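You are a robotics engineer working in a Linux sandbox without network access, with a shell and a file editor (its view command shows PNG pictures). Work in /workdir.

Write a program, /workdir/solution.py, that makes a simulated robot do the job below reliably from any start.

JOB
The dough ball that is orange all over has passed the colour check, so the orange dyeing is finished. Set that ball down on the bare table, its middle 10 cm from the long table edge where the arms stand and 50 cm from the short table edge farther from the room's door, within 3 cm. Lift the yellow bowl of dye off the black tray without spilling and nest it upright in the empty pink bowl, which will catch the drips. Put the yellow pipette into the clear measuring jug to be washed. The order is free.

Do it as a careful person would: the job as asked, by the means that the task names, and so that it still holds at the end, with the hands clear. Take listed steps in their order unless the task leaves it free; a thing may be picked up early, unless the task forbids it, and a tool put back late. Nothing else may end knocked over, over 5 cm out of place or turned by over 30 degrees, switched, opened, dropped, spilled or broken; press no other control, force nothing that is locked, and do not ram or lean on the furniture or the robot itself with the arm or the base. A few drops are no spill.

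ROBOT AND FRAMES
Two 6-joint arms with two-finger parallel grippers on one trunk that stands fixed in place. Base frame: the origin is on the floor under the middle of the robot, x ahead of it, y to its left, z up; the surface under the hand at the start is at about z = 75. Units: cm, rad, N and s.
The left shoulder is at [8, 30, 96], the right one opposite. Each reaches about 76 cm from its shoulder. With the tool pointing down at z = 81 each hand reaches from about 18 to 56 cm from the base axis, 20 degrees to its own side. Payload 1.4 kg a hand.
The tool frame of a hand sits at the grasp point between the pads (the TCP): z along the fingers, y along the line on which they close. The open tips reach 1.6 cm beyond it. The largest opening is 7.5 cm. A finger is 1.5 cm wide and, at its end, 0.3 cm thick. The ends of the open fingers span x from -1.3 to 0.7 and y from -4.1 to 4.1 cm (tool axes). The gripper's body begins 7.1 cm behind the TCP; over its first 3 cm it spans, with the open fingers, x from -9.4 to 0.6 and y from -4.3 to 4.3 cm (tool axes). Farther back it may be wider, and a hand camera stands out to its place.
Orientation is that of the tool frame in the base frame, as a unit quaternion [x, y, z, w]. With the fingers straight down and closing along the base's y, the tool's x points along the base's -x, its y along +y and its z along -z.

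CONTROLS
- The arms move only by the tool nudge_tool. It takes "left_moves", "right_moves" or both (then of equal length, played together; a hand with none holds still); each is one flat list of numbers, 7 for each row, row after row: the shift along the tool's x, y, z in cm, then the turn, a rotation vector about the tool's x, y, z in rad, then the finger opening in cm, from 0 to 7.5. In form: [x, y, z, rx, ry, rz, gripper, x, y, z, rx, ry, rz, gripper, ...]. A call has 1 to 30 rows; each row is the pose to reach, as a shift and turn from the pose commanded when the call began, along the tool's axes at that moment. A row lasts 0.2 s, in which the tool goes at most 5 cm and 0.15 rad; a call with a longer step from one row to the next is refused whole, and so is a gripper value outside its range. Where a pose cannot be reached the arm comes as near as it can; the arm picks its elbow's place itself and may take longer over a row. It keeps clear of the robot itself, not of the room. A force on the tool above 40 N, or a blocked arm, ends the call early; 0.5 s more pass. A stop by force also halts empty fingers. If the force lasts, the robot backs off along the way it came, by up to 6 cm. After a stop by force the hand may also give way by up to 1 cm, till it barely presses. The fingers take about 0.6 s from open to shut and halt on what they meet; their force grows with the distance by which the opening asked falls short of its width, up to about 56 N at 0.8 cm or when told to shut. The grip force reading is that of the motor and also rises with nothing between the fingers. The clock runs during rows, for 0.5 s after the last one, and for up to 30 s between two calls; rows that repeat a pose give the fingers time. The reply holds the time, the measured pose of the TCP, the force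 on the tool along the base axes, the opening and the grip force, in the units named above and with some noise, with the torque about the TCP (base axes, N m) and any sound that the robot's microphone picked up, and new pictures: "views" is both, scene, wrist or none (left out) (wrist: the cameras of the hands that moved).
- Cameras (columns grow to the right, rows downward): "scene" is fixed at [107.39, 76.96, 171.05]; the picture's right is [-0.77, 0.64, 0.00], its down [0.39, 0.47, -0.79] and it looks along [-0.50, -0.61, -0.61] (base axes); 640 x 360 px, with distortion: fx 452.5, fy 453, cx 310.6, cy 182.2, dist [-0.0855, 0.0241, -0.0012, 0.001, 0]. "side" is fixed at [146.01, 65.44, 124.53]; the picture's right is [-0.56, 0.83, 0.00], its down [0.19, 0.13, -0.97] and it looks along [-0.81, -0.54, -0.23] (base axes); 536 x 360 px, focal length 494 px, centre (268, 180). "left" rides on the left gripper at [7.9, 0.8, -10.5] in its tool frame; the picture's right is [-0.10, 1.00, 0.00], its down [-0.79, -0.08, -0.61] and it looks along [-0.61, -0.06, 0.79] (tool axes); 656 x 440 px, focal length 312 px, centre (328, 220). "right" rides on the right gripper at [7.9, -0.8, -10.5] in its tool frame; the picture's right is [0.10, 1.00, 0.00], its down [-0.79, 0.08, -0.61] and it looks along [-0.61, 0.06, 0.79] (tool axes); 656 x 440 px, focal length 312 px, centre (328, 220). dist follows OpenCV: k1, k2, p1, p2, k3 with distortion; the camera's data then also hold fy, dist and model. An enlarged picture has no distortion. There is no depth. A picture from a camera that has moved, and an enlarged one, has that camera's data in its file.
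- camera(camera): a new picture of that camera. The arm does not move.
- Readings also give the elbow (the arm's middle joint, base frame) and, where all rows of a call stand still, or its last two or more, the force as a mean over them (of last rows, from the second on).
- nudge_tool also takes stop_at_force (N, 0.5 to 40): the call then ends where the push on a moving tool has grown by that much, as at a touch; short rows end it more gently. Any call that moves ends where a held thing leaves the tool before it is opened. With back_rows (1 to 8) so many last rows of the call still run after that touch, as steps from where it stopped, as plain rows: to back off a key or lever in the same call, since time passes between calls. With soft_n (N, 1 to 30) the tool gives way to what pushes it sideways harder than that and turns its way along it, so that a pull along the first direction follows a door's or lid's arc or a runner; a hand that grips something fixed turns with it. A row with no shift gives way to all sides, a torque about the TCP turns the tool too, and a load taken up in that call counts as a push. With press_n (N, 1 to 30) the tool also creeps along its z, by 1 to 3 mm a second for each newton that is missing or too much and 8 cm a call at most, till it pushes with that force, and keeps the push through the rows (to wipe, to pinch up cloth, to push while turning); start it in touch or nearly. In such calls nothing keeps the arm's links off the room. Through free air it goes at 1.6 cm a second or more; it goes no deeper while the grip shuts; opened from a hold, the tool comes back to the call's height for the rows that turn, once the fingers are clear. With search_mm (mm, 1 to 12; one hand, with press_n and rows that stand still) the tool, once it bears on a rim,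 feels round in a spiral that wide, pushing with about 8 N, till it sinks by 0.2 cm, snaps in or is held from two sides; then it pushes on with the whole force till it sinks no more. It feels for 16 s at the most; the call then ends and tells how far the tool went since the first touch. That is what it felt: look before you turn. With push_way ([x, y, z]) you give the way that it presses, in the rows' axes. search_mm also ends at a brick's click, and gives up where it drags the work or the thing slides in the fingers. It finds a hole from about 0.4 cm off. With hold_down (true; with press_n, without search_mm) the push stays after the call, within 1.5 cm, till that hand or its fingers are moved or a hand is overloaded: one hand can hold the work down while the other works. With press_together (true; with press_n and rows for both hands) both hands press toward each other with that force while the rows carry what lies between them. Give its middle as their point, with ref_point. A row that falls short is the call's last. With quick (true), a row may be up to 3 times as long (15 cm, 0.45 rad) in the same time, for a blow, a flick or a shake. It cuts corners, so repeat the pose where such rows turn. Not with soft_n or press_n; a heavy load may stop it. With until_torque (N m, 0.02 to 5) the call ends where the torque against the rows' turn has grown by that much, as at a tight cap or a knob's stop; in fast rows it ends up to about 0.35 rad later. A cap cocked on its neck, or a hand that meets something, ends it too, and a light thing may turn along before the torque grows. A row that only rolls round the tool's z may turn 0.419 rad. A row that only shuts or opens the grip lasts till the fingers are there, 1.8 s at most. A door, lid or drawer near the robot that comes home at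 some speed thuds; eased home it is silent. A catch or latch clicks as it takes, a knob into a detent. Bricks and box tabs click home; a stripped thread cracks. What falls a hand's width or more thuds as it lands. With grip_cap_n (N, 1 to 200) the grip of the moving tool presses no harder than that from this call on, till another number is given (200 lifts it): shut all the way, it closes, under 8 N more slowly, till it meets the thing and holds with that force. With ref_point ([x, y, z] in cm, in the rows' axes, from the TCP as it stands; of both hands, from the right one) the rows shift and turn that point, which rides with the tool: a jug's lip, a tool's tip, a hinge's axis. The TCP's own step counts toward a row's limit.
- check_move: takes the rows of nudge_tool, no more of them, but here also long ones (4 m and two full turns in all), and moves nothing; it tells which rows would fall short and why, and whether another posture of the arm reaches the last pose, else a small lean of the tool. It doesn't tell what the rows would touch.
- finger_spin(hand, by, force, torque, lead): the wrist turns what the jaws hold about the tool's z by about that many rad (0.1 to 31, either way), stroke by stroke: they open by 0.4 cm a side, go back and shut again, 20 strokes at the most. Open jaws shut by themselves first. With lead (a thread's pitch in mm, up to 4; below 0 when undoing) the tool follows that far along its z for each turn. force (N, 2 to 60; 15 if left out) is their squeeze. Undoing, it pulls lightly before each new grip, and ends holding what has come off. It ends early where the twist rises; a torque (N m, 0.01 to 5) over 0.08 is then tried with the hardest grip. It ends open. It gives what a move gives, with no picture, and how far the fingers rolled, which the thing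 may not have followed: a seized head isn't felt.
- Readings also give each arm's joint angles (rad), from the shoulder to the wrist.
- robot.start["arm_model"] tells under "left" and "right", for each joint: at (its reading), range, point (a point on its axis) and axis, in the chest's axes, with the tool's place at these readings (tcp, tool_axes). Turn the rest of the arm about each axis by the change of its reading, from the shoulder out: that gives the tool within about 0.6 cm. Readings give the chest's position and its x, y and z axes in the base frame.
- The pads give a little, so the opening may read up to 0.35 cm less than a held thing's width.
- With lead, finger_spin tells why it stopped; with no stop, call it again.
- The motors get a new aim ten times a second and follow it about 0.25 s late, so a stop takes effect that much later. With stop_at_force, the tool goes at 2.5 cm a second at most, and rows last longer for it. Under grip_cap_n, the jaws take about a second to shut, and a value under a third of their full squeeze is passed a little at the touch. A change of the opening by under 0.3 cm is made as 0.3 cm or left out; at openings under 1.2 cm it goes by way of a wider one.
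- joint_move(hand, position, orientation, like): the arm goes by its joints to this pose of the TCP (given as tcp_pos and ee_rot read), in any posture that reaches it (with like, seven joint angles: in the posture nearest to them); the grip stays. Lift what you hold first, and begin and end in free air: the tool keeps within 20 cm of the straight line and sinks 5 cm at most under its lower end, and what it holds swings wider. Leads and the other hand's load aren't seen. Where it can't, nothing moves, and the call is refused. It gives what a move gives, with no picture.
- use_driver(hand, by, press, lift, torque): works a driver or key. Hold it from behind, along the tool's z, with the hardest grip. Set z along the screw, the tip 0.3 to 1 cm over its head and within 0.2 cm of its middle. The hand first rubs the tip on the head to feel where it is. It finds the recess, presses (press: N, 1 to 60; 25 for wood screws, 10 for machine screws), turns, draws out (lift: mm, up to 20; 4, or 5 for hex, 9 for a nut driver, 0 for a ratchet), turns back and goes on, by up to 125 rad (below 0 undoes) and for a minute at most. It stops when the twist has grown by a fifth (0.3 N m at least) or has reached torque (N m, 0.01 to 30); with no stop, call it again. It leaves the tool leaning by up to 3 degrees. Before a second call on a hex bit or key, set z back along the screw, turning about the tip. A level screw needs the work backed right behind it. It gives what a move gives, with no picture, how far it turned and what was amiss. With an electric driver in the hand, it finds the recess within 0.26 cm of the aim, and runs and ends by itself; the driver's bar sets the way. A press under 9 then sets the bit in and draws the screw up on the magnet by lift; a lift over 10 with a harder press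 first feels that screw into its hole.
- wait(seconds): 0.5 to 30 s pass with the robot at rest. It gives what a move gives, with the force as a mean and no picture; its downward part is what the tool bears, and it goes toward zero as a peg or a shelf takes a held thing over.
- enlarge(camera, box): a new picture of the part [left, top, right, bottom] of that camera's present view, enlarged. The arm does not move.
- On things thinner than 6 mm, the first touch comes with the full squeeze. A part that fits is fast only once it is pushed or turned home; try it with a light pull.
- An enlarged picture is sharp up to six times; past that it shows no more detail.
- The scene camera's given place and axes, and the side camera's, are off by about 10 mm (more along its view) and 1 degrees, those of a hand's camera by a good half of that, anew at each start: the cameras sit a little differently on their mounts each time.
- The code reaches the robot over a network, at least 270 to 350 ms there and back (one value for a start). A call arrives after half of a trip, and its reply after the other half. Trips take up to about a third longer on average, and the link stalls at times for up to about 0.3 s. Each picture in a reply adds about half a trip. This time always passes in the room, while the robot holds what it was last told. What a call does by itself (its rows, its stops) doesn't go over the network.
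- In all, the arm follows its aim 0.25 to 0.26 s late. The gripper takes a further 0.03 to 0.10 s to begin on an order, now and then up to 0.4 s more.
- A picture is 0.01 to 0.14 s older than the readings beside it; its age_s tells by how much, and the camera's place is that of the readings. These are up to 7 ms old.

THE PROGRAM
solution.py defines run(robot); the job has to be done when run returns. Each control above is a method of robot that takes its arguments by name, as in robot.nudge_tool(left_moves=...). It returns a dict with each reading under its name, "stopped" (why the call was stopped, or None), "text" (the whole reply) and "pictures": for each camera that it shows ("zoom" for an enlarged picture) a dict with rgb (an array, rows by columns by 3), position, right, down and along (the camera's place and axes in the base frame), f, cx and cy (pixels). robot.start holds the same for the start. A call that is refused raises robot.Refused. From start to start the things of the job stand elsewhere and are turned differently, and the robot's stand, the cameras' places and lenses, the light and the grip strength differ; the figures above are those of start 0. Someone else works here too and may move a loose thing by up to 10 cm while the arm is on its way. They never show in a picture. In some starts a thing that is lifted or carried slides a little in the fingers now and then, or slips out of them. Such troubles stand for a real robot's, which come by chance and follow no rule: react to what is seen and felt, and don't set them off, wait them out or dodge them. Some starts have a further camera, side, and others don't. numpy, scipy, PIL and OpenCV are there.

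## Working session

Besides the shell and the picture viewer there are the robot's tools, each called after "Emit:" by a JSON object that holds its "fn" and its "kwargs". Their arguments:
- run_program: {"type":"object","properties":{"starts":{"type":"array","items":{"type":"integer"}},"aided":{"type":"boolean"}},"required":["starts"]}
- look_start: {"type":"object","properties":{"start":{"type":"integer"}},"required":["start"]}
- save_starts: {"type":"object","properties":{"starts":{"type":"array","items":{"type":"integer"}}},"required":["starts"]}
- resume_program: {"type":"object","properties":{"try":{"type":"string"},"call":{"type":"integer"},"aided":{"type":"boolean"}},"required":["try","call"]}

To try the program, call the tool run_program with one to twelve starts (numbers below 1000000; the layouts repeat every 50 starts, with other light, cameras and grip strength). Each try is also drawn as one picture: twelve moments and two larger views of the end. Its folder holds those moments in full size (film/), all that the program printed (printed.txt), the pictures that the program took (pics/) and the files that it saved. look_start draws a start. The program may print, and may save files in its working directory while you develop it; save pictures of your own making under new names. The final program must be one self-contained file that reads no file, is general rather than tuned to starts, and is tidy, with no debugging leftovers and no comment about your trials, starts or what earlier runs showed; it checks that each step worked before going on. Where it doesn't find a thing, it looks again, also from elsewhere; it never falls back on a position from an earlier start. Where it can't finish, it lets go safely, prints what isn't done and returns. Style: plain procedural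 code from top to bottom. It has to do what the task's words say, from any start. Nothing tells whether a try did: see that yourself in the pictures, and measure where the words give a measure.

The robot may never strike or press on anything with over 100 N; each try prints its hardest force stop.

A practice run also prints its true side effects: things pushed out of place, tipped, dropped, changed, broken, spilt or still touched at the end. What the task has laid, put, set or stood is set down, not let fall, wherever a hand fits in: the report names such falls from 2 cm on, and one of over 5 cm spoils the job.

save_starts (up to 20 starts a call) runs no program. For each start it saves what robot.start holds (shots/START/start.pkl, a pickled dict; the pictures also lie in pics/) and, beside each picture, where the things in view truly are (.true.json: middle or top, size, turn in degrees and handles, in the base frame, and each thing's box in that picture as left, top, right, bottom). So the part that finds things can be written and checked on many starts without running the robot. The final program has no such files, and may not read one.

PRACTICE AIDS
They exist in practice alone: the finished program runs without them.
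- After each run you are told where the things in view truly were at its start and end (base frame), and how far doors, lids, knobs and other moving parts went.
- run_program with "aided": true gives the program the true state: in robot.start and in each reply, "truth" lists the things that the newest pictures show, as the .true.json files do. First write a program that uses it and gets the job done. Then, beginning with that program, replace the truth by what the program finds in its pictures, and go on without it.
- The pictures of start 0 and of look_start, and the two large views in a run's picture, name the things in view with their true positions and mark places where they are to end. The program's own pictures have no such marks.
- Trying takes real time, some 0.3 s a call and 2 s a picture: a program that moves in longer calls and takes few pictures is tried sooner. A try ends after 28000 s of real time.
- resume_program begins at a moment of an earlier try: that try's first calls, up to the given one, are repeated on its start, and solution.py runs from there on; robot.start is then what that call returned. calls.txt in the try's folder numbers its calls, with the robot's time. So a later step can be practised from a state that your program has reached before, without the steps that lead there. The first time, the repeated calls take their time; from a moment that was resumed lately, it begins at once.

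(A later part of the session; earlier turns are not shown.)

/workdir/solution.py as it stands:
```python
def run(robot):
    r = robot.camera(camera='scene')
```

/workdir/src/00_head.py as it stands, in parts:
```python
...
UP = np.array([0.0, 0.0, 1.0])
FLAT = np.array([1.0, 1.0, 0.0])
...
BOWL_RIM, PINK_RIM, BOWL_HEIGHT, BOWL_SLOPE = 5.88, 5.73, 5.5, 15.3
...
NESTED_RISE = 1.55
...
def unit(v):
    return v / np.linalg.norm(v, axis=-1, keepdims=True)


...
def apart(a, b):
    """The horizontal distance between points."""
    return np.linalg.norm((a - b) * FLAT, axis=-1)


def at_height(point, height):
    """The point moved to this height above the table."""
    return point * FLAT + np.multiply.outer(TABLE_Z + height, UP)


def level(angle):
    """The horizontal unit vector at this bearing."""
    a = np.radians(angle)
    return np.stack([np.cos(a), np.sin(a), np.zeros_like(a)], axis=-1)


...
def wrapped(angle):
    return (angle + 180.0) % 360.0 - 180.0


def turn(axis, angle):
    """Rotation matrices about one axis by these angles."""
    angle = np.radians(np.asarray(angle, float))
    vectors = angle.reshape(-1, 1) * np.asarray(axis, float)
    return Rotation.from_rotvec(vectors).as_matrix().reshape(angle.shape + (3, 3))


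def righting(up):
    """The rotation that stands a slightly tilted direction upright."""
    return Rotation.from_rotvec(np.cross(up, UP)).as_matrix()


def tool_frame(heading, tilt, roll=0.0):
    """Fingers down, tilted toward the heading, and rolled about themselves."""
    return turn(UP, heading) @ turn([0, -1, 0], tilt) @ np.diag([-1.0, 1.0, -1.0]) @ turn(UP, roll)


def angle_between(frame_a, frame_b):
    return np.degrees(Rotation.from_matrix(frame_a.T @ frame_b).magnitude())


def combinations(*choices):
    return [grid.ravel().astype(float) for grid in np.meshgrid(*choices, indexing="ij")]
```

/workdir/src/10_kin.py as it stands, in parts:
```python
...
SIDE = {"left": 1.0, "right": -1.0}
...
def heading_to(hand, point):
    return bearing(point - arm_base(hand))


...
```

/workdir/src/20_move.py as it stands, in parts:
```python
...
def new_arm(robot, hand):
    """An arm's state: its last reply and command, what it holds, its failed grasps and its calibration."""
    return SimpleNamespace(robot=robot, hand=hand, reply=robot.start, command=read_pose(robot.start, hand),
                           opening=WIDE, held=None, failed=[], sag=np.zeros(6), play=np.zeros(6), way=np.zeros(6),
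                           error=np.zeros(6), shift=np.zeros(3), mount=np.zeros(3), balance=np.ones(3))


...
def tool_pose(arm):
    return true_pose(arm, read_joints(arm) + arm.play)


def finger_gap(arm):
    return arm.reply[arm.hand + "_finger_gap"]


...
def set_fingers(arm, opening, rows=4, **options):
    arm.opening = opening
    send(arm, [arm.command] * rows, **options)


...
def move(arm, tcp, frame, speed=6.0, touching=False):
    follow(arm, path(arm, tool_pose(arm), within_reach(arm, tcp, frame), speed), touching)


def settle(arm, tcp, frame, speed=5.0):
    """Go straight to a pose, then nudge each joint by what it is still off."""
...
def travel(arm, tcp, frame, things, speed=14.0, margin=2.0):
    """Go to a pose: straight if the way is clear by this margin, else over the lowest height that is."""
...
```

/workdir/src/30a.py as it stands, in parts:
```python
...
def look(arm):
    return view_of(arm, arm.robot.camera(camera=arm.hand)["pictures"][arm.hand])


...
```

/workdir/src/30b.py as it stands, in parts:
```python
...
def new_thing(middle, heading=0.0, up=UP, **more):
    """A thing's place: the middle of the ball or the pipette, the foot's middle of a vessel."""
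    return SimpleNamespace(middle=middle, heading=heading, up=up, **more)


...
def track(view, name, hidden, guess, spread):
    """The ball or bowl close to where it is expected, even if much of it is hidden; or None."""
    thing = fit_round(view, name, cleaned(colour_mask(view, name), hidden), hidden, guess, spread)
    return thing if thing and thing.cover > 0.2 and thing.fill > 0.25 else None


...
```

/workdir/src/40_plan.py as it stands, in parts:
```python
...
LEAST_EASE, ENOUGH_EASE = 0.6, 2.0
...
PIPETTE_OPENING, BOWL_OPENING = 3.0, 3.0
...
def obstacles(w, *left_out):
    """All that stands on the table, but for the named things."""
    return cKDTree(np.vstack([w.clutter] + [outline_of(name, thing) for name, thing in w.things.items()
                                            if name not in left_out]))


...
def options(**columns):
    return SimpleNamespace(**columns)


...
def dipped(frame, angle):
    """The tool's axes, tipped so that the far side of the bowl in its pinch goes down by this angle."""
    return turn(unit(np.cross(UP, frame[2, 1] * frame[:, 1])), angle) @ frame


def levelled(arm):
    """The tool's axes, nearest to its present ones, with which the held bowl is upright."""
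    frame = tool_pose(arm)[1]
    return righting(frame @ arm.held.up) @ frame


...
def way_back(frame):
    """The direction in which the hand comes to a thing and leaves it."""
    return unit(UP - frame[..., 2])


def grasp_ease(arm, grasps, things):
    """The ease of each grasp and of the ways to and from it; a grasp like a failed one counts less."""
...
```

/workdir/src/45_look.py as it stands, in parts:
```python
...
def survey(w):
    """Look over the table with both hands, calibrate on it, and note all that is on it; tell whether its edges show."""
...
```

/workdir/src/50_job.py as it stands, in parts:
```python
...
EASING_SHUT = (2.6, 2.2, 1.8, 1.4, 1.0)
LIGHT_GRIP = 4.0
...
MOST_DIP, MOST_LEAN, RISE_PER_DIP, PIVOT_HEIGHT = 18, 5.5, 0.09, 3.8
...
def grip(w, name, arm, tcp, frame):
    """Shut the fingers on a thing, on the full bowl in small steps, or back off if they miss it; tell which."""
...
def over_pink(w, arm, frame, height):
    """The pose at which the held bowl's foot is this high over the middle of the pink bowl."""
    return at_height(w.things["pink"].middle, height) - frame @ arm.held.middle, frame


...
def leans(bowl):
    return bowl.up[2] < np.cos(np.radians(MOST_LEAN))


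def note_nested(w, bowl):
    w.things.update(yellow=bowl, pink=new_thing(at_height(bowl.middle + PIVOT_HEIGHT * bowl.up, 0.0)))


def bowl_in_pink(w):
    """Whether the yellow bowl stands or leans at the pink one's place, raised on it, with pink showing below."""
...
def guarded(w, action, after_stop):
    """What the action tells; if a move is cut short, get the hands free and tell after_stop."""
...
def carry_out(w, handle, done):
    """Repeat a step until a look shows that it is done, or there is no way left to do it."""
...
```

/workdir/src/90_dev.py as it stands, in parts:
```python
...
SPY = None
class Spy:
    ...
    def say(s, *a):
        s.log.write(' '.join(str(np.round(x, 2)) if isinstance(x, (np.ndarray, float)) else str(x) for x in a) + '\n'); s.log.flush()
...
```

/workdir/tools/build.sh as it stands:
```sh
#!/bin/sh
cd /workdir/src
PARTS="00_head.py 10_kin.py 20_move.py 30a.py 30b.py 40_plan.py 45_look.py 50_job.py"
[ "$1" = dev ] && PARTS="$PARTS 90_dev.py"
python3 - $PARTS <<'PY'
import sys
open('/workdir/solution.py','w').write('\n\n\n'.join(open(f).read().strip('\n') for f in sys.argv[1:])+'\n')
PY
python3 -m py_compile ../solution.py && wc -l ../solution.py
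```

Emit:
{"fn": "resume_program", "kwargs": {"try": "056_start274", "call": 137, "aided": true}}

```text
start 274: the program ran to its end; ended at 401 s after 1 calls; force stops 0; side effects: spilled 4 ml or g; something was spilt; picture: runs/062_start274/film.png
truly, at the start (base frame, cm): all-orange dough ball middle [63.0, 15.0, 77.7], turned 90.0 degrees; craft table middle [102.0, 15.0, 37.5], turned 90.0 degrees; plastic bowl middle [66.0, 4.0, 78.0], turned 90.0 degrees; plastic bowl middle [45.9, 23.0, 77.7], turned -10.0 degrees; yellow pipette middle [43.1, -7.2, 75.5], turned 104.0 degrees; measuring jug middle [65.5, -25.0, 82.2], turned 0.0 degrees; scrap of dried leaf middle [50.8, 13.2, 75.2], turned 90.0 degrees; dark dried chickpea middle [51.3, 4.8, 75.3], turned 90.0 degrees; dark dried chickpea middle [59.4, -9.1, 75.4], turned 90.0 degrees; dark dried chickpea middle [50.1, 2.9, 75.4], turned 90.0 degrees; lid middle [47.5, 62.0, 86.1], turned 98.0 degrees; dye bottle middle [47.5, 62.0, 80.8], turned 98.0 degrees; steel mixing bowl middle [57.0, -59.0, 80.2], turned 90.0 degrees; orange-dotted dough ball middle [70.5, 17.0, 77.4], turned 90.0 degrees; split dough ball middle [77.1, 23.1, 77.4], turned 90.0 degrees; lid middle [48.7, 68.8, 86.1], turned 80.0 degrees
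truly, at the end (base frame, cm): all-orange dough ball middle [50.9, -27.1, 77.4], turned 59.0 degrees; craft table middle [102.0, 15.0, 37.5], turned 90.0 degrees; plastic bowl middle [46.9, 26.4, 79.3], turned 63.0 degrees; plastic bowl middle [46.9, 26.4, 77.7], turned -37.0 degrees; yellow pipette middle [65.4, -24.8, 81.8], turned 179.0 degrees; measuring jug middle [65.5, -25.0, 82.2], turned 0.0 degrees; scrap of dried leaf middle [50.8, 13.2, 75.2], turned 90.0 degrees; dark dried chickpea middle [50.1, 2.9, 75.4], turned 90.0 degrees; orange-dotted dough ball middle [70.5, 17.0, 77.4], turned 90.0 degrees; lid middle [47.5, 62.0, 86.1], turned 98.0 degrees; split dough ball middle [77.1, 23.1, 77.4], turned 90.0 degrees; dye bottle middle [47.5, 62.0, 80.8], turned 98.0 degrees; orange-flecked dough ball middle [72.5, 8.2, 77.4], turned 90.0 degrees; steel mixing bowl middle [57.0, -59.0, 80.2], turned 90.0 degrees; blue-patched dough ball middle [77.2, 9.9, 77.5], turned 90.0 degrees; lid middle [48.7, 68.8, 86.1], turned 80.0 degrees
```

```bash
cd /workdir && cp old/final_057.py solution.py; cat tools/touch.py; cat tools/falls.py; ls runs | cut -c1-3 | uniq -c | awk '{printf "%s:%s ",$2,$1}'; grep -n "def straightening_grasps" -A18 old/v050/40_plan.py; grep -n "def shut_on" -A12 old/v050/50_job.py
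```

```text
import sys,re,glob,numpy as np
def vec(s): return np.array([float(x) for x in s.split()])
for f in sorted(x for a in sys.argv[1:] for x in glob.glob('/workdir/runs/%s*/log.txt'%a)):
    T={};on=False;rows=[]
    L=open(f).read().split('\n'); ev=None
    for l in L:
        m=re.match(r'(\d+) \S+ [lr] (\S+) \d+ \[(.*?)\] .* gap (\S+) (\S+)',l)
        if m:
            closing='straighten' in m[2] and 'set_fingers' in m[2] and 'back_off' not in m[2] and 'release' not in m[2]
            if closing and ev is None and not on:
                ev=dict(n=m[1],T=dict(T),tcp0=last,steps=[])
            if ev is not None and not closing:
                a=ev['T']; out=(ev['tcp0']-a['yellow'][0])*[1,1,0]; out/=np.linalg.norm(out)
                d=T['pink'][0]-a['pink'][0]; dy=T['yellow'][0]-a['yellow'][0]; da=last-ev['tcp0']
                print(f.split('/')[-2][:3],f.split('start')[1][:3],ev['n'],'t%s z%.1f'%(a['yellow'][2],a['yellow'][0][2]),'rel%3.0f'%((a['yellow'][1]-a['pink'][1])%20),'pink out %+.1f'%(d@out),'yel out %+.1f dz %+.1f'%(dy@out,dy[2]),'arm out %+.1f dz %+.1f'%(da@out,da[2]),'r %.2f h %.1f'%(np.linalg.norm((ev['tcp0']-a['yellow'][0])[:2]),ev['tcp0'][2]-a['yellow'][0][2]),'FALL' if dy[2]<-0.55 else '')
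                ev=None; on=True
            if 'straighten' not in m[2]: on=False
            last=vec(m[3])
        m=re.match(r'\s+TRUE (yellow|pink) \[(.*?)\] (\S+) ?(\S*)',l)
        if m: T[m[1]]=(vec(m[2]),float(m[3]),m[4])
import sys,re,glob,numpy as np,collections
def vec(s): return np.array([float(x) for x in s.split()])
EV=[]
for f in sorted(x for a in sys.argv[1:] for x in glob.glob('/workdir/runs/%s*/log.txt'%a)):
    T={};calls=[];cur=None
    for l in open(f):
        m=re.match(r'(\d+) \S+ [lr] (\S+) \d+ \[(.*?)\] .* gap (\S+) (\S+)',l)
        if m: cur=dict(n=m[1],chain=m[2],gap=float(m[4]),F=float(m[5]),before=dict(T)); calls.append(cur); cur['after']=dict(T)
        m=re.match(r'\s+TRUE (yellow|pink) \[(.*?)\] (\S+) ?(\S*)',l)
        if m:
            T[m[1]]=(vec(m[2]),float(m[3]),float(m[4] or 0))
            if cur: cur['after']=dict(T)
    seq=[]
    for c in calls+[dict(chain='')]:
        key='ST' if 'straighten' in c['chain'] else 'IN' if 'let_bowl_in' in c['chain'] else None
        if seq and key!=seq[0][0]:
            a,b=seq[0][1]['before'],seq[-1][1]['after']
            sh=np.linalg.norm((a['pink'][0]-b['pink'][0])[:2]); yw=abs((a['pink'][1]-b['pink'][1]+180)%360-180)
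            fall=max([(x['before']['yellow'][0][2]-x['after']['yellow'][0][2],x['chain'].split('>')[-2],x['n']) for _,x in seq if 'set_fingers' in x['chain']]+[(0,'','')])
            air=max(x['after']['pink'][0][2] for _,x in seq)
            worst=max(seq,key=lambda s: np.linalg.norm(s[1]['before']['pink'][0]-s[1]['after']['pink'][0])+0.1*abs((s[1]['before']['pink'][1]-s[1]['after']['pink'][1]+180)%360-180))[1]
            EV.append((seq[0][0],fall[0],sh,yw,air,f.split('/')[-2],worst['n'],'>'.join(worst['chain'].split('>')[-2:]),worst['before']['yellow'][2],(worst['before']['yellow'][1]-worst['before']['pink'][1])%360,b['yellow'][0][2],(b['yellow'][1]-b['pink'][1])%360)); seq=[]
        if key: seq.append((key,c))
for k in ('IN','ST'):
    for lo,hi in [(-1,0.3),(0.3,0.6),(0.6,0.9),(0.9,1.2),(1.2,5)]:
        e=[x for x in EV if x[0]==k and lo<x[1]<=hi]
        if e: print(k,'fall',lo,hi,'n',len(e),'big',sum(x[2]>1.5 or x[3]>14 or x[4]>78 for x in e),'median shift %.1f yaw %.0f'%(np.median([x[2] for x in e]),np.median([x[3] for x in e])))
for x in EV:
    if x[2]>1.5 or x[3]>14 or x[4]>78: print(x[0],'fall %.1f shift %.1f yaw %.0f air %.1f'%x[1:5],*x[5:])
import pickle; pickle.dump(EV,open('/tmp/ev.pkl','wb'))
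003:1 004:2 005:1 006:2 007:2 008:8 009:2 010:1 011:8 012:12 013:12 014:1 015:12 016:12 017:1 018:1 019:1 020:1 021:1 022:1 023:1 024:1 025:1 026:1 027:1 028:12 029:1 030:1 031:1 032:12 033:1 034:1 035:1 036:4 037:1 038:6 039:1 040:1 041:10 042:8 043:12 044:1 045:8 046:12 047:1 048:12 049:8 050:8 051:1 052:1 053:1 054:10 055:1 056:12 057:12 058:1 059:1 060:1 061:1 062:1 44:def straightening_grasps(w, arm):
45-    """Pinches of the very rim of the bowl that leans in the pink one, and the same once it stands upright."""
46-    bowl = w.things["yellow"]
47-    return (bowl_grasps(arm, bowl.middle, RIM_PINCH, bowl.up),
48-            bowl_grasps(arm, at_height(w.things["pink"].middle, NESTED_RISE), RIM_PINCH))
49-
50-
51-def dipped(frame, angle):
52-    """The tool's axes, tipped so that the far side of the bowl in its pinch goes down by this angle."""
53-    return turn(unit(np.cross(UP, frame[2, 1] * frame[:, 1])), angle) @ frame
54-
55-
56-def levelled(arm):
57-    """The tool's axes, nearest to its present ones, with which the held bowl is upright."""
58-    frame = tool_pose(arm)[1]
59-    return righting(frame @ arm.held.up) @ frame
60-
61-
62-def stem_poses(hand, point, heading, tilt, lean):
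31:def shut_on(arm, name, force):
32-    """Shut the fingers on a thing, on the full bowl in small steps, and tell whether they have it."""
33-    for opening in EASING_SHUT if name == "yellow" else ():
34-        set_fingers(arm, opening, 1, grip_cap_n=LIGHT_GRIP)
35-    set_fingers(arm, 0.0, 8, grip_cap_n=force)
36-    return GRIP_WIDTH[name][0] < finger_gap(arm) < GRIP_WIDTH[name][1]
37-
38-
39-def grip(w, name, arm, tcp, frame):
40-    """Take hold of a thing at this grasp, or else back off; tell which."""
41-    if not shut_on(arm, name, GRIP_FORCE[name]):
42-        arm.failed.append((tcp, frame))
43-        back_off(arm, name)
```

```bash
cd /workdir && python3 tools/touch.py 046 048 049 050 | cut -c1-130 | sort -k17,17 | awk '{print}' | head -100; python3 tools/falls.py 04 050
```

```text
046 153 112 t16 z80.6 rel  0 pink out +0.0 yel out +0.0 dz +0.0 arm out -0.1 dz -0.1 r 4.97 h 4.1 
046 163 131 t14 z80.5 rel 19 pink out -0.1 yel out +0.0 dz +0.0 arm out +0.0 dz -0.2 r 5.32 h 4.0 
046 175 135 t14 z80.6 rel 15 pink out +0.3 yel out +0.3 dz -0.1 arm out +0.1 dz -0.2 r 5.04 h 3.9 
046 180 139 t14 z80.5 rel 19 pink out +0.0 yel out +0.0 dz +0.0 arm out +0.0 dz +0.0 r 5.87 h 4.2 
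046 184 136 t13 z80.5 rel  8 pink out +0.0 yel out +0.0 dz +0.0 arm out -0.0 dz +0.1 r 5.37 h 4.0 
046 188 145 t13 z80.5 rel  3 pink out +0.0 yel out +0.0 dz +0.0 arm out -0.1 dz +0.0 r 5.14 h 4.0 
048 156 150 t14 z80.5 rel 17 pink out +0.0 yel out +0.0 dz +0.0 arm out +0.1 dz -0.4 r 5.04 h 4.0 
048 201 136 t14 z80.6 rel 12 pink out +0.0 yel out +0.0 dz +0.0 arm out -0.0 dz -0.1 r 5.30 h 4.3 
048 203 115 t19 z80.8 rel 19 pink out +0.0 yel out +0.0 dz +0.0 arm out +0.1 dz -0.2 r 4.60 h 4.4 
048 212 134 t13 z80.5 rel 15 pink out +0.0 yel out +0.0 dz +0.0 arm out +0.1 dz -0.1 r 5.09 h 4.1 
048 218 154 t15 z80.6 rel  3 pink out -0.1 yel out -0.0 dz -0.2 arm out +0.1 dz -0.4 r 4.90 h 4.4 
048 222 129 t13 z80.6 rel  7 pink out +0.0 yel out +0.0 dz +0.0 arm out +0.0 dz -0.1 r 4.94 h 4.3 
048 229 115 t13 z80.4 rel  1 pink out +0.0 yel out -0.3 dz -1.1 arm out +0.1 dz -0.4 r 4.94 h 4.5 FALL
049 11/ 128 t8 z80.1 rel  0 pink out +0.0 yel out +0.0 dz +0.0 arm out +0.1 dz -0.1 r 5.34 h 3.4 
049 127 146 t10 z80.4 rel 12 pink out +0.0 yel out +0.0 dz +0.0 arm out +0.0 dz -0.2 r 5.19 h 4.1 
049 28/ 130 t13 z80.5 rel  1 pink out +0.0 yel out +0.0 dz +0.0 arm out -0.1 dz -0.2 r 5.42 h 4.1 
049 32/ 116 t13 z80.4 rel 19 pink out +0.0 yel out +0.0 dz +0.0 arm out +0.1 dz -0.3 r 4.95 h 4.1 
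049 38/ 149 t14 z80.8 rel 14 pink out +0.0 yel out +0.0 dz -0.3 arm out +0.0 dz -0.1 r 5.00 h 3.7 
050 133 150 t14 z80.5 rel  1 pink out +0.4 yel out +0.0 dz +0.0 arm out -0.0 dz +0.1 r 5.11 h 4.2 
050 157 161 t10 z80.6 rel 15 pink out -0.3 yel out -0.5 dz -1.3 arm out -0.0 dz -0.4 r 5.20 h 3.6 FALL
050 216 132 t15 z80.7 rel  7 pink out +0.3 yel out +0.0 dz +0.0 arm out +0.1 dz +0.0 r 5.31 h 4.3 
050 219 139 t13 z80.6 rel 16 pink out -0.3 yel out -0.3 dz -0.8 arm out +0.0 dz -0.1 r 5.37 h 3.6 FALL
050 225 135 t15 z80.6 rel 17 pink out +0.0 yel out +0.0 dz +0.0 arm out +0.1 dz -0.2 r 4.88 h 4.3 
IN fall -1 0.3 n 81 big 1 median shift 0.3 yaw 0
IN fall 0.3 0.6 n 5 big 0 median shift 0.5 yaw 2
IN fall 0.6 0.9 n 9 big 0 median shift 0.5 yaw 1
IN fall 0.9 1.2 n 19 big 3 median shift 0.5 yaw 1
IN fall 1.2 5 n 18 big 0 median shift 0.6 yaw 1
ST fall -1 0.3 n 68 big 3 median shift 0.3 yaw 2
ST fall 0.3 0.6 n 8 big 0 median shift 0.4 yaw 1
ST fall 0.6 0.9 n 2 big 1 median shift 0.6 yaw 16
ST fall 0.9 1.2 n 3 big 2 median shift 2.8 yaw 1
ST fall 1.2 5 n 4 big 4 median shift 1.8 yaw 4
ST fall 1.2 shift 2.1 yaw 1 air 78.0 041_start103 162 straighten_bowl>set_fingers 1.0 316.0 79.3 320.0
ST fall 1.3 shift 1.6 yaw 0 air 77.9 041_start104 192 straighten_bowl>set_fingers 0.0 220.0 79.3 220.0
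IN fall 1.0 shift 1.5 yaw 19 air 77.7 041_start129 81 let_bowl_in>set_fingers 14.0 90.0 79.6 92.0
ST fall 0.9 shift 2.8 yaw 14 air 77.7 041_start129 203 straighten_bowl>set_fingers 10.0 80.0 79.3 80.0
ST fall 0.3 shift 0.4 yaw 5 air 78.1 041_start129 275 straighten_bowl>set_fingers 12.0 24.0 79.3 20.0
ST fall 0.0 shift 1.6 yaw 1 air 77.7 041_start135 361 straighten_bowl>move 3.0 286.0 81.3 283.0
ST fall 0.1 shift 2.6 yaw 24 air 78.1 041_start135 387 back_off>move 7.0 308.0 81.6 282.0
ST fall 78.1 shift 206.1 yaw 72 air 80.3 042_start108 546 shut_on>set_fingers 7.0 200.0 2.8 28.0
ST fall 1.4 shift 2.1 yaw 6 air 77.8 042_start112 677 shut_on>set_fingers 15.0 225.0 79.3 220.0
IN fall 1.1 shift 1.8 yaw 1 air 78.0 042_start113 75 release_bowl>set_fingers 15.0 197.0 79.3 200.0
IN fall 1.0 shift 2.9 yaw 2 air 78.1 042_start113 288 release_bowl>set_fingers 6.0 40.0 79.3 40.0
ST fall 1.1 shift 3.3 yaw 1 air 77.8 043_start100 136 shut_on>set_fingers 13.0 0.0 79.3 0.0
ST fall 1.3 shift 1.6 yaw 12 air 77.7 043_start119 138 shut_on>set_fingers 14.0 115.0 79.3 120.0
IN fall 0.1 shift 2.4 yaw 14 air 77.7 046_start156 147 back_off>move 14.0 335.0 79.3 340.0
ST fall 0.7 shift 0.9 yaw 32 air 78.4 050_start157 166 shut_on>set_fingers 5.0 0.0 79.3 0.0
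```

```bash
cd /workdir && sed -n 1,42p old/v050/40_plan.py | grep -n "RIM_PINCH\|def bowl_grasps" ; grep -n "def bowl_grasps" -A14 old/v050/40_plan.py; grep -n "def track" -A42 src/30b.py; cat src/45_look.py; sed -n '/def hand_outline/,/^def placed/p' src/10_kin.py
```

```text
7:DEEP_PINCH, SAFE_PINCH, RIM_PINCH = 3.5, 2.5, 1.0
33:def bowl_grasps(arm, middle, depth, up=UP):
33:def bowl_grasps(arm, middle, depth, up=UP):
34-    """Pinches of the near rim, this deep, the fingers along the wall and the middle of their pads square on it."""
35-    swerve, extra, lean, roll = combinations(np.arange(-90, 91, 15), [0, 4, 8, 12], np.arange(-40, 41, 10), [-90, 90])
36-    heading = heading_to(arm.hand, middle) + swerve
37-    frame = tool_frame(heading, BOWL_SLOPE + extra, roll) @ turn([0, 1, 0], lean)
38-    pads = BOWL_HEIGHT * UP - (BOWL_RIM - 0.2) * level(heading) + depth / 2 * tool_frame(heading, BOWL_SLOPE)[..., 2]
39-    tcp = pads - frame @ [-0.3, 0.0, 1.6 - depth / 2]
40-    return options(tcp=middle + tcp @ righting(up), frame=righting(up).T @ frame, opening=BOWL_OPENING,
41-                   cost=0.05 * extra + 0.012 * abs(lean) + 0.001 * abs(swerve))
42-
43-
44-def straightening_grasps(w, arm):
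45-    """Pinches of the very rim of the bowl that leans in the pink one, and the same once it stands upright."""
46-    bowl = w.things["yellow"]
47-    return (bowl_grasps(arm, bowl.middle, RIM_PINCH, bowl.up),
193:def track(view, name, hidden, guess, spread):
194-    """The ball or bowl close to where it is expected, even if much of it is hidden; or None."""
195-    thing = fit_round(view, name, cleaned(colour_mask(view, name), hidden), hidden, guess, spread)
196-    return thing if thing and thing.cover > 0.2 and thing.fill > 0.25 else None
197-
198-
199-def find(w, view, name):
200-    """A thing that stands or lies on the table or the tray, as this view shows it; or None."""
201-    hidden, last = view.hidden, w.things.get(name)
202-    if name == "jug":
203-        return find_jug([view])
204-    if name != "yellow" and "yellow" in w.things:
205-        hidden = hidden | grown(filled(view, project(view, outline_of("yellow", w.things["yellow"]))), 6)
206-    if name == "pipette":
207-        if "jug" in w.things:
208-            hidden = hidden | filled(view, project(view, outline_of("jug", w.things["jug"])))
209-        thing = find_pipette(view, hidden, last)
210-    else:
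211-        thing = best_of([find_round(view, name, hidden, RESTING_HEIGHT[name]),
212-                         last and track(view, name, hidden, last.middle, (0.5, 0.2, 0.5))])
213-    return thing if thing and before_robot(thing.middle) else None
214-
215-
216-def before_robot(point):
217-    return min(apart(point, arm_base(hand)) for hand in SIDE) < 80 and abs(point[1]) < 62
218-
219-
220-def inside_edge(w, points):
221-    return dot(points - w.table.corner, w.table.inward)
222-
223-
224-def find_clutter(w, views):
225-    """Points on everything else: the tray's rim, what no view sees past, and crumbs on the table."""
226-    step, dark, foreign, shade = 0.4, [], [], []
227-    for view in views:
228-        wood, value = wooden(view), view.hsv[..., 2]
229-        named = np.any([grown(filled(view, project(view, outline_of(name, thing))), 14 if name == "pipette" else 6)
230-                        for name, thing in w.things.items()], axis=0)
231-        black = value < 0.5 * np.percentile(value[wood], 70) if wood.any() else ~wood
232-        dark.append(black & (view.hsv[..., 1] < 0.55))
233-        foreign.append(np.where(named | view.hidden, np.nan, grown(shrunk(~wood & ~black, 3), 4)))
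234-        shade.append(np.where(named, np.nan, value / (cv2.morphologyEx(value, cv2.MORPH_CLOSE, disc(9)) + 1e-3)))
235-
# ---------------------------------------------------------------- looking around

NAMES = ("jug", "yellow", "pink", "ball", "pipette")
VANTAGES = {"left": [(10, 27, 25, 8), (-30, 32, 27, 10), (-22, 44, 25, 15), (5, 42, 25, 15)],
            "right": [(0, 27, 27, 8), (35, 32, 27, 10), (25, 44, 25, 15), (-5, 42, 25, 15),
                      (-45, 42, 25, 15), (-35, 28, 25, 10)]}
NEAR, AFAR = 14.0, 34.0


def survey(w):
    """Look over the table with both hands, calibrate on it, and note all that is on it; tell whether its edges show."""
    views = []
    for arm in w.arms:
        rise(arm, 9.0, 10.0)
    for swerve in (0, -10):
        for arm in w.arms:
            for heading, *rest in VANTAGES[arm.hand]:
                move(arm, *lookout(arm.hand, heading + swerve, *rest), 14.0)
                views.append(look(arm))
            move(arm, *resting_pose(arm), 14.0)
            own = [view for view in views if view.arm is arm]
            calibrate_mount(arm, own)
            calibrate_colours(arm, own)
        views = [developed(view) for view in views]
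        for reach in (10.0, 1.5):
            calibrate_joints(w.arms, views, reach)
        w.table = find_table(views)
        for name in NAMES:
            thing = find_jug(views) if name == "jug" else best_of([find(w, view, name) for view in views])
            if thing:
                w.things[name] = thing
        if w.table and len(w.things) == len(NAMES):
            break
    if w.table:
        w.target = w.table.corner + FROM_LONG_EDGE * w.table.inward + FROM_SHORT_EDGE * w.table.along
        w.clutter = find_clutter(w, views)
    return w.table is not None


def see(w, arm, name, view=None):
    """Note where the named thing shows, and whatever else has been moved; tell whether that thing shows."""
    view = view or look(arm)
    for holder in w.arms:
        if holder.held:
            tcp, frame = tool_pose(holder)
            view.hidden |= grown(filled(view, project(view, tcp + holder.held.outline @ frame.T)), 8)
    shows = False
    for other in NAMES:
        thing = find(w, view, other) if other == name or other in w.things else None
        if thing and (other == name or thing.score > 0.6 and 2.5 < apart(thing.middle, w.things[other].middle) < 13):
            w.things[other] = thing
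            shows |= other == name
    return shows


def by_nearness(w, point):
    return sorted(w.arms, key=lambda arm: apart(point, arm_base(arm.hand)))


def other_arm(w, arm):
    return next(other for other in w.arms if other is not arm)


def make_way(w, arm):
    """Get the other arm out of this one's way."""
    park(other_arm(w, arm), obstacles(w))


def face(w, arm, point, standoff):
    """Bring a hand's camera to bear on a point, the hand about this far short of it."""
    distance = apart(point, arm_base(arm.hand))
    out = np.clip(distance - standoff, 24.0, 48.0)
    extra = np.clip(distance - out - NEAR, 0.0, 25.0)
    pose = lookout(arm.hand, heading_to(arm.hand, point), out, 21 + 0.25 * extra, 12 + 0.6 * extra)
    if not arm.held:
        arm.opening = WIDE
    travel(arm, *pose, obstacles(w), 10.0 if arm.held else 14.0)


def watch(w, busy, name):
    """Look at a thing with the arm that is not busy with it, from a safe distance."""
    arm = other_arm(w, busy)
    face(w, arm, w.things[name].middle, AFAR)
    return see(w, arm, name)


def look_for(w, name):
    """Look for a thing where it last was, with either hand, and then all over the table."""
    for arm in by_nearness(w, w.things[name].middle) if name in w.things else []:
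        make_way(w, arm)
        face(w, arm, w.things[name].middle, NEAR)
        if see(w, arm, name):
            return True
    for arm in w.arms:
        make_way(w, arm)
        arm.opening = WIDE
        for vantage in VANTAGES[arm.hand]:
            travel(arm, *lookout(arm.hand, *vantage), obstacles(w))
            if see(w, arm, name):
                return True
    return False


def hand_outline(hand, opening):
    """Points on the fingers, then on the gripper's body and the camera, in tool axes."""
    points = []
    for z, thick, back in [(1.6, 0.3, -1.0), (0.6, 0.4, -1.3), (-0.4, 0.55, -1.6), (-1.4, 0.8, -2.1),
                           (-2.4, 1.15, -2.7), (-3.4, 1.5, -3.5), (-4.4, 1.85, -4.6), (-5.4, 2.15, -6.2)]:
        for side in (-1, 1):
            points += [(0.7, side * opening / 2, z), (0.7, side * (opening / 2 + thick), z),
                       (back, side * (opening / 2 + 0.6 * thick), z)]
    half = max(4.6, opening / 2 + 2.5)
    for z in np.linspace(-6.5, -10.0, 4):
        points += [(x, y, z) for x in np.linspace(-9.4, 0.6, 6) for y in (-half, half)]
        points += [(x, y, z) for x in (-9.4, 0.6) for y in np.linspace(-half, half, 7)[1:-1]]
    for z in (-13.0, -17.0):
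        points += [(-HAND_OFFSET + 3.2 * np.cos(a), 3.2 * np.sin(a), z) for a in np.arange(6) * np.pi / 3]
    y = 0.9 * SIDE[hand]
    points += [(x, y, -11.7) for x in (1.0, 3.0, 5.0, 7.0)]
    points += [(9.1 + dx, y + dy, -12.1 + dz) for dy in (-1.2, 1.2)
               for dx, dz in [(1.7, 0.2), (-1.7, -0.2), (-0.2, 1.7), (0.2, -1.7)]]
    return np.array(points)


def placed(points, tcp, frame):
```

```bash
cd /workdir && cat > exps/fast.py <<'E'

import random
RIM_PINCH = 1.0
def truth_pair():
    out = {}
    for t in SPY.last.get('truth', []):
        if t['name'] == 'plastic bowl' and t['centre'][1] < 55: out['Y' if t['size'][0] > 11.75 else 'P'] = (np.array(t['centre'], float), t['yaw'], t.get('tilt', 0))
    return out
_note = Spy.note
def note(s, r):
    s.last = r; _note(s, r)
Spy.note = note
def rim_grasps(arm, middle, depth, up=UP, bias=0.0):
    swerve, extra, lean, roll = combinations(np.arange(-90, 91, 15), [0, 4, 8, 12], np.arange(-40, 41, 10), [-90, 90])
    heading = heading_to(arm.hand, middle) + swerve
    frame = tool_frame(heading, BOWL_SLOPE + extra, roll) @ turn([0, 1, 0], lean)
    pads = BOWL_HEIGHT * UP - (BOWL_RIM - 0.2 + bias) * level(heading) + depth / 2 * tool_frame(heading, BOWL_SLOPE)[..., 2]
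    tcp = pads - frame @ [-0.3, 0.0, 1.6 - depth / 2]
    return options(tcp=middle + tcp @ righting(up), frame=righting(up).T @ frame, opening=BOWL_OPENING, heading=heading,
                   cost=0.05 * extra + 0.012 * abs(lean) + 0.001 * abs(swerve))
def close_look(w, arm):
    view, before = look(arm), w.things["yellow"]
    bowl = track(view, "yellow", view.hidden, before.middle, (1.0, 0.5, 10.0))
    if bowl: note_nested(w, bowl)
    return bowl
def mark(tag, T0, out):
    T = truth_pair(); d = T['P'][0] - T0['P'][0]
    SPY.row.append('%s: z%.1f t%d out%+.1f sh%.1f yaw%+.0f pt%d' % (tag, T['Y'][0][2], T['Y'][2], d @ out, np.linalg.norm(d[:2]), wrapped(T['P'][1] - T0['P'][1]), T['P'][2]))
def rewedge(w, home):
    arm = w.arms[0]
    def grasps(): return rim_grasps(arm, at_height(w.things["pink"].middle, NESTED_RISE), 1.25)
    g = grasps(); ease = grasp_ease(arm, g, obstacles(w, 'yellow', 'pink'))
    i = np.argmax(np.where(ease < 1.0, -9, ease - g.cost - 0.004 * abs(wrapped(g.heading - w.heading)) - 0.003 * np.array([angle_between(f, tool_pose(arm)[1]) for f in g.frame])))
    arm.opening = BOWL_OPENING
    travel(arm, g.tcp[i] + 4 * way_back(g.frame[i]), g.frame[i], obstacles(w), 10.0)
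    close_look(w, arm); g = grasps()
    w.things['yellow'] = new_thing(at_height(w.things["pink"].middle, NESTED_RISE))
    settle(arm, g.tcp[i], g.frame[i], 4.0)
    if not grip(w, 'yellow', arm, g.tcp[i], g.frame[i]): return False
    pink = w.things['pink']; drift = (home - pink.middle) * FLAT
    if np.linalg.norm(drift) > 1.0:
        P, R = tool_pose(arm); T0 = truth_pair(); move(arm, P + drift, R, 1.5, touching=True); pink.middle = pink.middle + (truth_pair()['P'][0] - T0['P'][0]) * FLAT
    tcp, frame = tool_pose(arm); outward = level(heading_to(arm.hand, tcp))
    arm.sag += np.concatenate([0.7 * outward + 1.2 * UP, np.radians(2.2) * np.cross(outward, UP)])
    upright = turn(UP, random.uniform(-10, 10)) @ levelled(arm)
    move(arm, *over_pink(w, arm, upright, NESTED_RISE + 2.5), 3.0)
    if truth_pair()['P'][0][2] > 78.3: SPY.say('TRIAL stuck')
    dip = random.uniform(12, 16)
    tcp, frame = over_pink(w, arm, dipped(upright, dip), NESTED_RISE + RISE_PER_DIP * dip)
    tcp -= PIVOT_HEIGHT * (frame @ arm.held.up) * FLAT
    move(arm, tcp, frame, 2.0, touching=True)
    unloading = -0.6 * arm.sag
    frame = Rotation.from_rotvec(unloading[3:]).as_matrix() @ frame
    move(arm, tcp - 0.3 * UP + unloading[:3], frame, 1.5, touching=True)
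    up = frame @ arm.held.up; out = unit(-up * FLAT)
    arm.held, arm.sag = None, np.zeros(6)
    T0 = truth_pair(); SPY.row = []
    set_fingers(arm, 0.0, 4, grip_cap_n=LIGHT_GRIP)
    set_fingers(arm, BOWL_OPENING, 4); mark('open', T0, out)
    tcp, frame = tool_pose(arm); move(arm, tcp + 4.0 * way_back(frame), frame, 4.0); mark('back', T0, out)
    SPY.say('TRIAL release', SPY.n, 'z%.1f t%d' % (T0['Y'][0][2], T0['Y'][2]), ' | '.join(SPY.row))
    w.things['yellow'] = new_thing(at_height(pink.middle, NESTED_RISE + 0.6))
    return close_look(w, arm)
def pinch(w, bias):
    arm = w.arms[0]
    def grasps():
        bowl = w.things["yellow"]
        return rim_grasps(arm, bowl.middle, RIM_PINCH, bowl.up, bias), rim_grasps(arm, at_height(w.things["pink"].middle, NESTED_RISE), RIM_PINCH, UP, bias)
    leaning, upright = grasps()
    ease = np.minimum(*(grasp_ease(arm, g, obstacles(w, "yellow", "pink")) for g in (leaning, upright)))
    i = np.argmax(np.where(ease < LEAST_EASE, -np.inf, ease - leaning.cost + 3.0 * (leaning.tcp - upright.tcp)[:, 2] - 0.003 * np.array([angle_between(f, tool_pose(arm)[1]) for f in leaning.frame])))
    arm.opening = BOWL_OPENING
    hover = leaning.tcp[i] + 4.0 * way_back(leaning.frame[i])
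    if np.linalg.norm(hover - tool_pose(arm)[0]) > 2.5 or angle_between(leaning.frame[i], tool_pose(arm)[1]) > 15:
        travel(arm, hover, leaning.frame[i], obstacles(w), 8.0); close_look(w, arm); leaning, upright = grasps()
    T0 = truth_pair(); out = -level(leaning.heading[i])
    settle(arm, leaning.tcp[i], leaning.frame[i], 3.0); mark('down', T0, out)
    CLOSE(arm); mark('shut', T0, out)
    if finger_gap(arm) > 0.12:
        move(arm, upright.tcp[i] + 0.3 * UP, upright.frame[i], 1.2, touching=True)
    mark('low', T0, out)
    set_fingers(arm, BOWL_OPENING, 4)
    tcp, frame = tool_pose(arm); move(arm, tcp + 4.0 * way_back(frame), frame, 4.0); mark('end', T0, out)
def CLOSE(arm):
    for opening in EASING_SHUT: set_fingers(arm, opening, 1, grip_cap_n=LIGHT_GRIP)
    set_fingers(arm, 0.0, 8, grip_cap_n=LIGHT_GRIP)
_press = straighten_bowl
def press(w):
    T0 = truth_pair(); out = unit(-w.things['yellow'].up * FLAT)
    _press(w); mark('end', T0, out)
def straighten_bowl(w):
    name = random.choice(list(VARIANTS)); T0 = truth_pair(); SPY.row = []
    try: VARIANTS[name](w)
    finally: SPY.say('TRIAL straighten', name, SPY.n, 'z%.1f t%d' % (T0['Y'][0][2], T0['Y'][2]), ' | '.join(SPY.row))
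    w.things['yellow'] = new_thing(at_height(w.things['pink'].middle, NESTED_RISE))
    return True
def _run(robot):
    w = SimpleNamespace(robot=robot, arms=[new_arm(robot, hand) for hand in SIDE], things={}, table=None, clutter=None, ball_set_down=False, bowl_dropped=False)
    survey(w)
    home = w.things['pink'].middle + [1.0, 0, 0]
    if not carry_out(w, handle_bowl, bowl_done): return
    for k in range(TRIALS):
        w.arms[0].failed = []; w.heading = heading_to('left', home) + random.uniform(-60, 60)
        def cycle(w):
            T = truth_pair()
            if T['Y'][0][2] > 79.75 and not carry_out(w, handle_bowl, bowl_done): return False
            bowl = rewedge(w, home)
            if not bowl: return bowl_in_pink(w)
            if leans(bowl): straighten_bowl(w)
            return True
        if not guarded(w, cycle, False) or apart(truth_pair()['P'][0], home) > 5: SPY.say('TRIAL abort'); break
    SPY.say('TRIAL fin')
E
cat > exps/f1.py <<'E'
TRIALS = 6
VARIANTS = {'b-0.3': lambda w: pinch(w, -0.3), 'b0': lambda w: pinch(w, 0.0), 'b+0.4': lambda w: pinch(w, 0.4)}
E
cat > tools/fast.sh <<'E'
#!/bin/sh
/workdir/tools/build.sh dev >/dev/null; cat /workdir/exps/fast.py /workdir/exps/$1.py >> /workdir/solution.py; python3 -m py_compile /workdir/solution.py
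E
chmod +x tools/fast.sh; tools/fast.sh f1
```

```text
(no output)
```

Emit:
{"fn": "run_program", "kwargs": {"starts": [350,353], "aided": true}}

```text
start 350: the program ran to its end; ended at 242 s after 86 calls; force stops 0; side effects: none; picture: runs/063_start350/film.png
truly, at the start (base frame, cm): all-orange dough ball middle [63.0, 20.0, 77.7], turned 90.0 degrees; craft table middle [102.0, 20.0, 37.5], turned 90.0 degrees; plastic bowl middle [66.0, 9.0, 78.0], turned 90.0 degrees; plastic bowl middle [46.2, 30.7, 77.7], turned 88.0 degrees; yellow pipette middle [45.0, 7.3, 75.5], turned -90.0 degrees; measuring jug middle [65.5, -20.0, 82.2], turned 0.0 degrees; scrap of dried leaf middle [50.8, 18.2, 75.2], turned 90.0 degrees; dark dried chickpea middle [51.3, 9.8, 75.3], turned 90.0 degrees; dark dried chickpea middle [50.1, 7.9, 75.4], turned 90.0 degrees; steel mixing bowl middle [57.0, -54.0, 80.2], turned 90.0 degrees; yellow pipette bulb middle [45.4, 1.9, 75.7], slid to -0.0 (shut 0.0, open 0.6); orange-dotted dough ball middle [70.5, 22.0, 77.4], turned 90.0 degrees; dark dried chickpea middle [59.4, -4.1, 75.4], turned 90.0 degrees; lid middle [47.5, 67.0, 86.1], turned 98.0 degrees; dye bottle middle [47.5, 67.0, 80.8], turned 98.0 degrees; orange-flecked dough ball middle [72.5, 13.2, 77.4], turned 90.0 degrees
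truly, at the end (base frame, cm): all-orange dough ball middle [63.0, 20.0, 77.7], turned 90.0 degrees; craft table middle [102.0, 20.0, 37.5], turned 90.0 degrees; plastic bowl middle [47.6, 30.5, 79.3], turned 96.0 degrees; plastic bowl middle [47.6, 30.5, 77.7], turned 96.0 degrees; yellow pipette middle [45.0, 7.3, 75.5], turned -90.0 degrees; measuring jug middle [65.5, -20.0, 82.2], turned 0.0 degrees; scrap of dried leaf middle [50.8, 18.2, 75.2], turned 90.0 degrees; yellow pipette bulb middle [45.4, 1.9, 75.7], slid to -0.0 (shut 0.0, open 0.6); orange-dotted dough ball middle [70.5, 22.0, 77.4], turned 90.0 degrees; steel mixing bowl middle [57.0, -54.0, 80.2], turned 90.0 degrees; orange-flecked dough ball middle [72.6, 13.2, 77.4], turned 89.0 degrees; split dough ball middle [77.1, 28.1, 77.4], turned 90.0 degrees; dark dried chickpea middle [59.4, -4.1, 75.4], turned 90.0 degrees; blue-patched dough ball middle [77.2, 14.9, 77.5], turned 90.0 degrees; lid middle [47.5, 67.0, 86.1], turned 98.0 degrees; dented dough ball middle [73.0, 2.1, 77.6], turned 90.0 degrees
truly, parts that move: yellow pipette bulb slides from 0 (shut) to 6 (open) mm: -0 at the start, -0 to -0 on the way, -0 at the end
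A move was cut short: stopped in row 7 (left hand): the held thing left the tool; the commanded pose is now the measured one

start 353: the program ran to its end; ended at 551 s after 215 calls; force stops 0; side effects: spilled 5 ml or g; pink bowl was pushed out of place; something was spilt; picture: runs/063_start353/film.png
truly, at the start (base frame, cm): all-orange dough ball middle [63.0, 20.0, 77.7], turned 90.0 degrees; craft table middle [102.0, 20.0, 37.5], turned 90.0 degrees; plastic bowl middle [66.0, 9.0, 78.0], turned 90.0 degrees; plastic bowl middle [46.1, 34.8, 77.7], turned 89.0 degrees; yellow pipette middle [42.1, -6.1, 75.5], turned 84.0 degrees; measuring jug middle [65.5, -20.0, 82.2], turned 0.0 degrees; scrap of dried leaf middle [50.8, 18.2, 75.2], turned 90.0 degrees; dark dried chickpea middle [51.3, 9.8, 75.3], turned 90.0 degrees; dark dried chickpea middle [50.1, 7.9, 75.4], turned 90.0 degrees; steel mixing bowl middle [57.0, -54.0, 80.2], turned 90.0 degrees; orange-dotted dough ball middle [70.5, 22.0, 77.4], turned 90.0 degrees; dark dried chickpea middle [59.4, -4.1, 75.4], turned 90.0 degrees; lid middle [47.5, 67.0, 86.1], turned 98.0 degrees; dye bottle middle [47.5, 67.0, 80.8], turned 98.0 degrees; orange-flecked dough ball middle [72.5, 13.2, 77.4], turned 90.0 degrees; split dough ball middle [77.1, 28.1, 77.4], turned 90.0 degrees
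truly, at the end (base frame, cm): all-orange dough ball middle [63.0, 20.0, 77.7], turned 90.0 degrees; craft table middle [102.0, 20.0, 37.5], turned 90.0 degrees; plastic bowl middle [47.5, 34.7, 79.3], turned 137.0 degrees; plastic bowl middle [47.5, 34.7, 77.7], turned 37.0 degrees; yellow pipette middle [42.1, -6.1, 75.5], turned 84.0 degrees; measuring jug middle [65.5, -20.0, 82.2], turned 0.0 degrees; scrap of dried leaf middle [50.8, 18.2, 75.2], turned 90.0 degrees; lid middle [47.5, 67.0, 86.1], turned 98.0 degrees; dye bottle middle [47.5, 67.0, 80.8], turned 98.0 degrees; orange-dotted dough ball middle [70.5, 22.0, 77.4], turned 90.0 degrees; steel mixing bowl middle [57.0, -54.0, 80.2], turned 90.0 degrees; split dough ball middle [77.1, 28.1, 77.4], turned 90.0 degrees; lid middle [48.7, 73.8, 86.1], turned 80.0 degrees; dye bottle middle [48.7, 73.8, 80.8], turned 80.0 degrees; red-stained pipette bulb middle [81.1, 41.9, 82.3], slid to -0.0 (shut 0.0, open 0.6); orange-flecked dough ball middle [72.5, 13.2, 77.4], turned 90.0 degrees
truly, parts that move: yellow pipette bulb slides from 0 (shut) to 6 (open) mm: -0 at the start, -0 to -0 on the way, -0 at the end; red-stained pipette bulb slides from 0 (shut) to 6 (open) mm: -0 at the start, -0 to -0 on the way, -0 at the end
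```

```bash
cd /workdir; grep -h TRIAL runs/063_*/log.txt | cut -c7-220; cat runs/063_*/printed.txt | tail
```

```text
straighten b-0.3 70 z80.6 t14 down: z80.6 t14 out+0.0 sh0.0 yaw+0 pt0 | shut: z80.6 t14 out-0.1 sh0.2 yaw+2 pt0 | low: z79.7 t3 out+0.3 sh0.4 yaw+4 pt0 | end: z79.3 t0 out+0.3 sh0.4 yaw+4 pt0
abort
fin
straighten b+0.4 67 z80.3 t11 down: z80.3 t11 out+0.0 sh0.0 yaw+0 pt0 | shut: z79.3 t0 out+0.1 sh0.1 yaw+0 pt0 | low: z79.3 t0 out+0.1 sh0.1 yaw+0 pt0 | end: z79.3 t0 out+0.1 sh0.1 yaw+0 pt0
release 85 z80.5 t12 open: z79.3 t0 out-0.0 sh0.1 yaw-1 pt0 | back: z79.3 t0 out-0.0 sh0.1 yaw-1 pt0
release 101 z80.6 t13 open: z80.5 t12 out+0.0 sh0.0 yaw+0 pt0 | back: z80.5 t12 out+0.0 sh0.0 yaw+0 pt0
straighten b+0.4 113 z80.5 t12 down: z80.5 t12 out+0.0 sh0.0 yaw+0 pt0 | shut: z80.5 t12 out+0.3 sh0.3 yaw-1 pt0 | low: z79.7 t1 out+0.7 sh0.7 yaw-1 pt0 | end: z79.6 t0 out+0.7 sh0.7 yaw-1 pt0
release 129 z80.6 t15 open: z80.6 t15 out+0.0 sh0.0 yaw+0 pt0 | back: z80.6 t15 out+0.0 sh0.0 yaw+0 pt0
straighten b-0.3 142 z80.6 t15 down: z80.6 t15 out+0.0 sh0.0 yaw+0 pt0 | shut: z80.4 t13 out-0.4 sh0.4 yaw-1 pt0 | low: z79.5 t2 out-0.1 sh0.1 yaw-1 pt0 | end: z79.3 t0 out-0.1 sh0.1 yaw-1 pt0
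release 157 z80.6 t15 open: z80.6 t15 out+0.0 sh0.0 yaw+0 pt0 | back: z80.6 t15 out+0.0 sh0.0 yaw+0 pt0
straighten b-0.3 169 z80.6 t15 down: z80.6 t15 out+0.0 sh0.0 yaw+0 pt0 | shut: z80.5 t15 out-0.0 sh0.1 yaw+4 pt1 | low: z79.6 t3 out+0.7 sh0.8 yaw+6 pt0 | end: z79.3 t0 out+0.7 sh0.8 yaw+6 pt0
release 186 z80.7 t16 open: z80.7 t16 out+0.0 sh0.0 yaw+0 pt0 | back: z80.7 t16 out+0.0 sh0.0 yaw+0 pt0
straighten b-0.3 197 z80.7 t16 down: z80.7 t16 out+0.0 sh0.0 yaw+0 pt0 | shut: z79.3 t0 out-1.0 sh1.2 yaw+24 pt0 | low: z79.3 t0 out-1.0 sh1.2 yaw+24 pt0 | end: z79.3 t0 out-1.0 sh1.2 yaw+24 pt0
release 214 z80.6 t15 open: z79.3 t0 out+0.0 sh0.0 yaw-1 pt0 | back: z79.3 t0 out+0.0 sh0.0 yaw-1 pt0
fin
A move was cut short: stopped in row 7 (left hand): the held thing left the tool; the commanded pose is now the measured one
```

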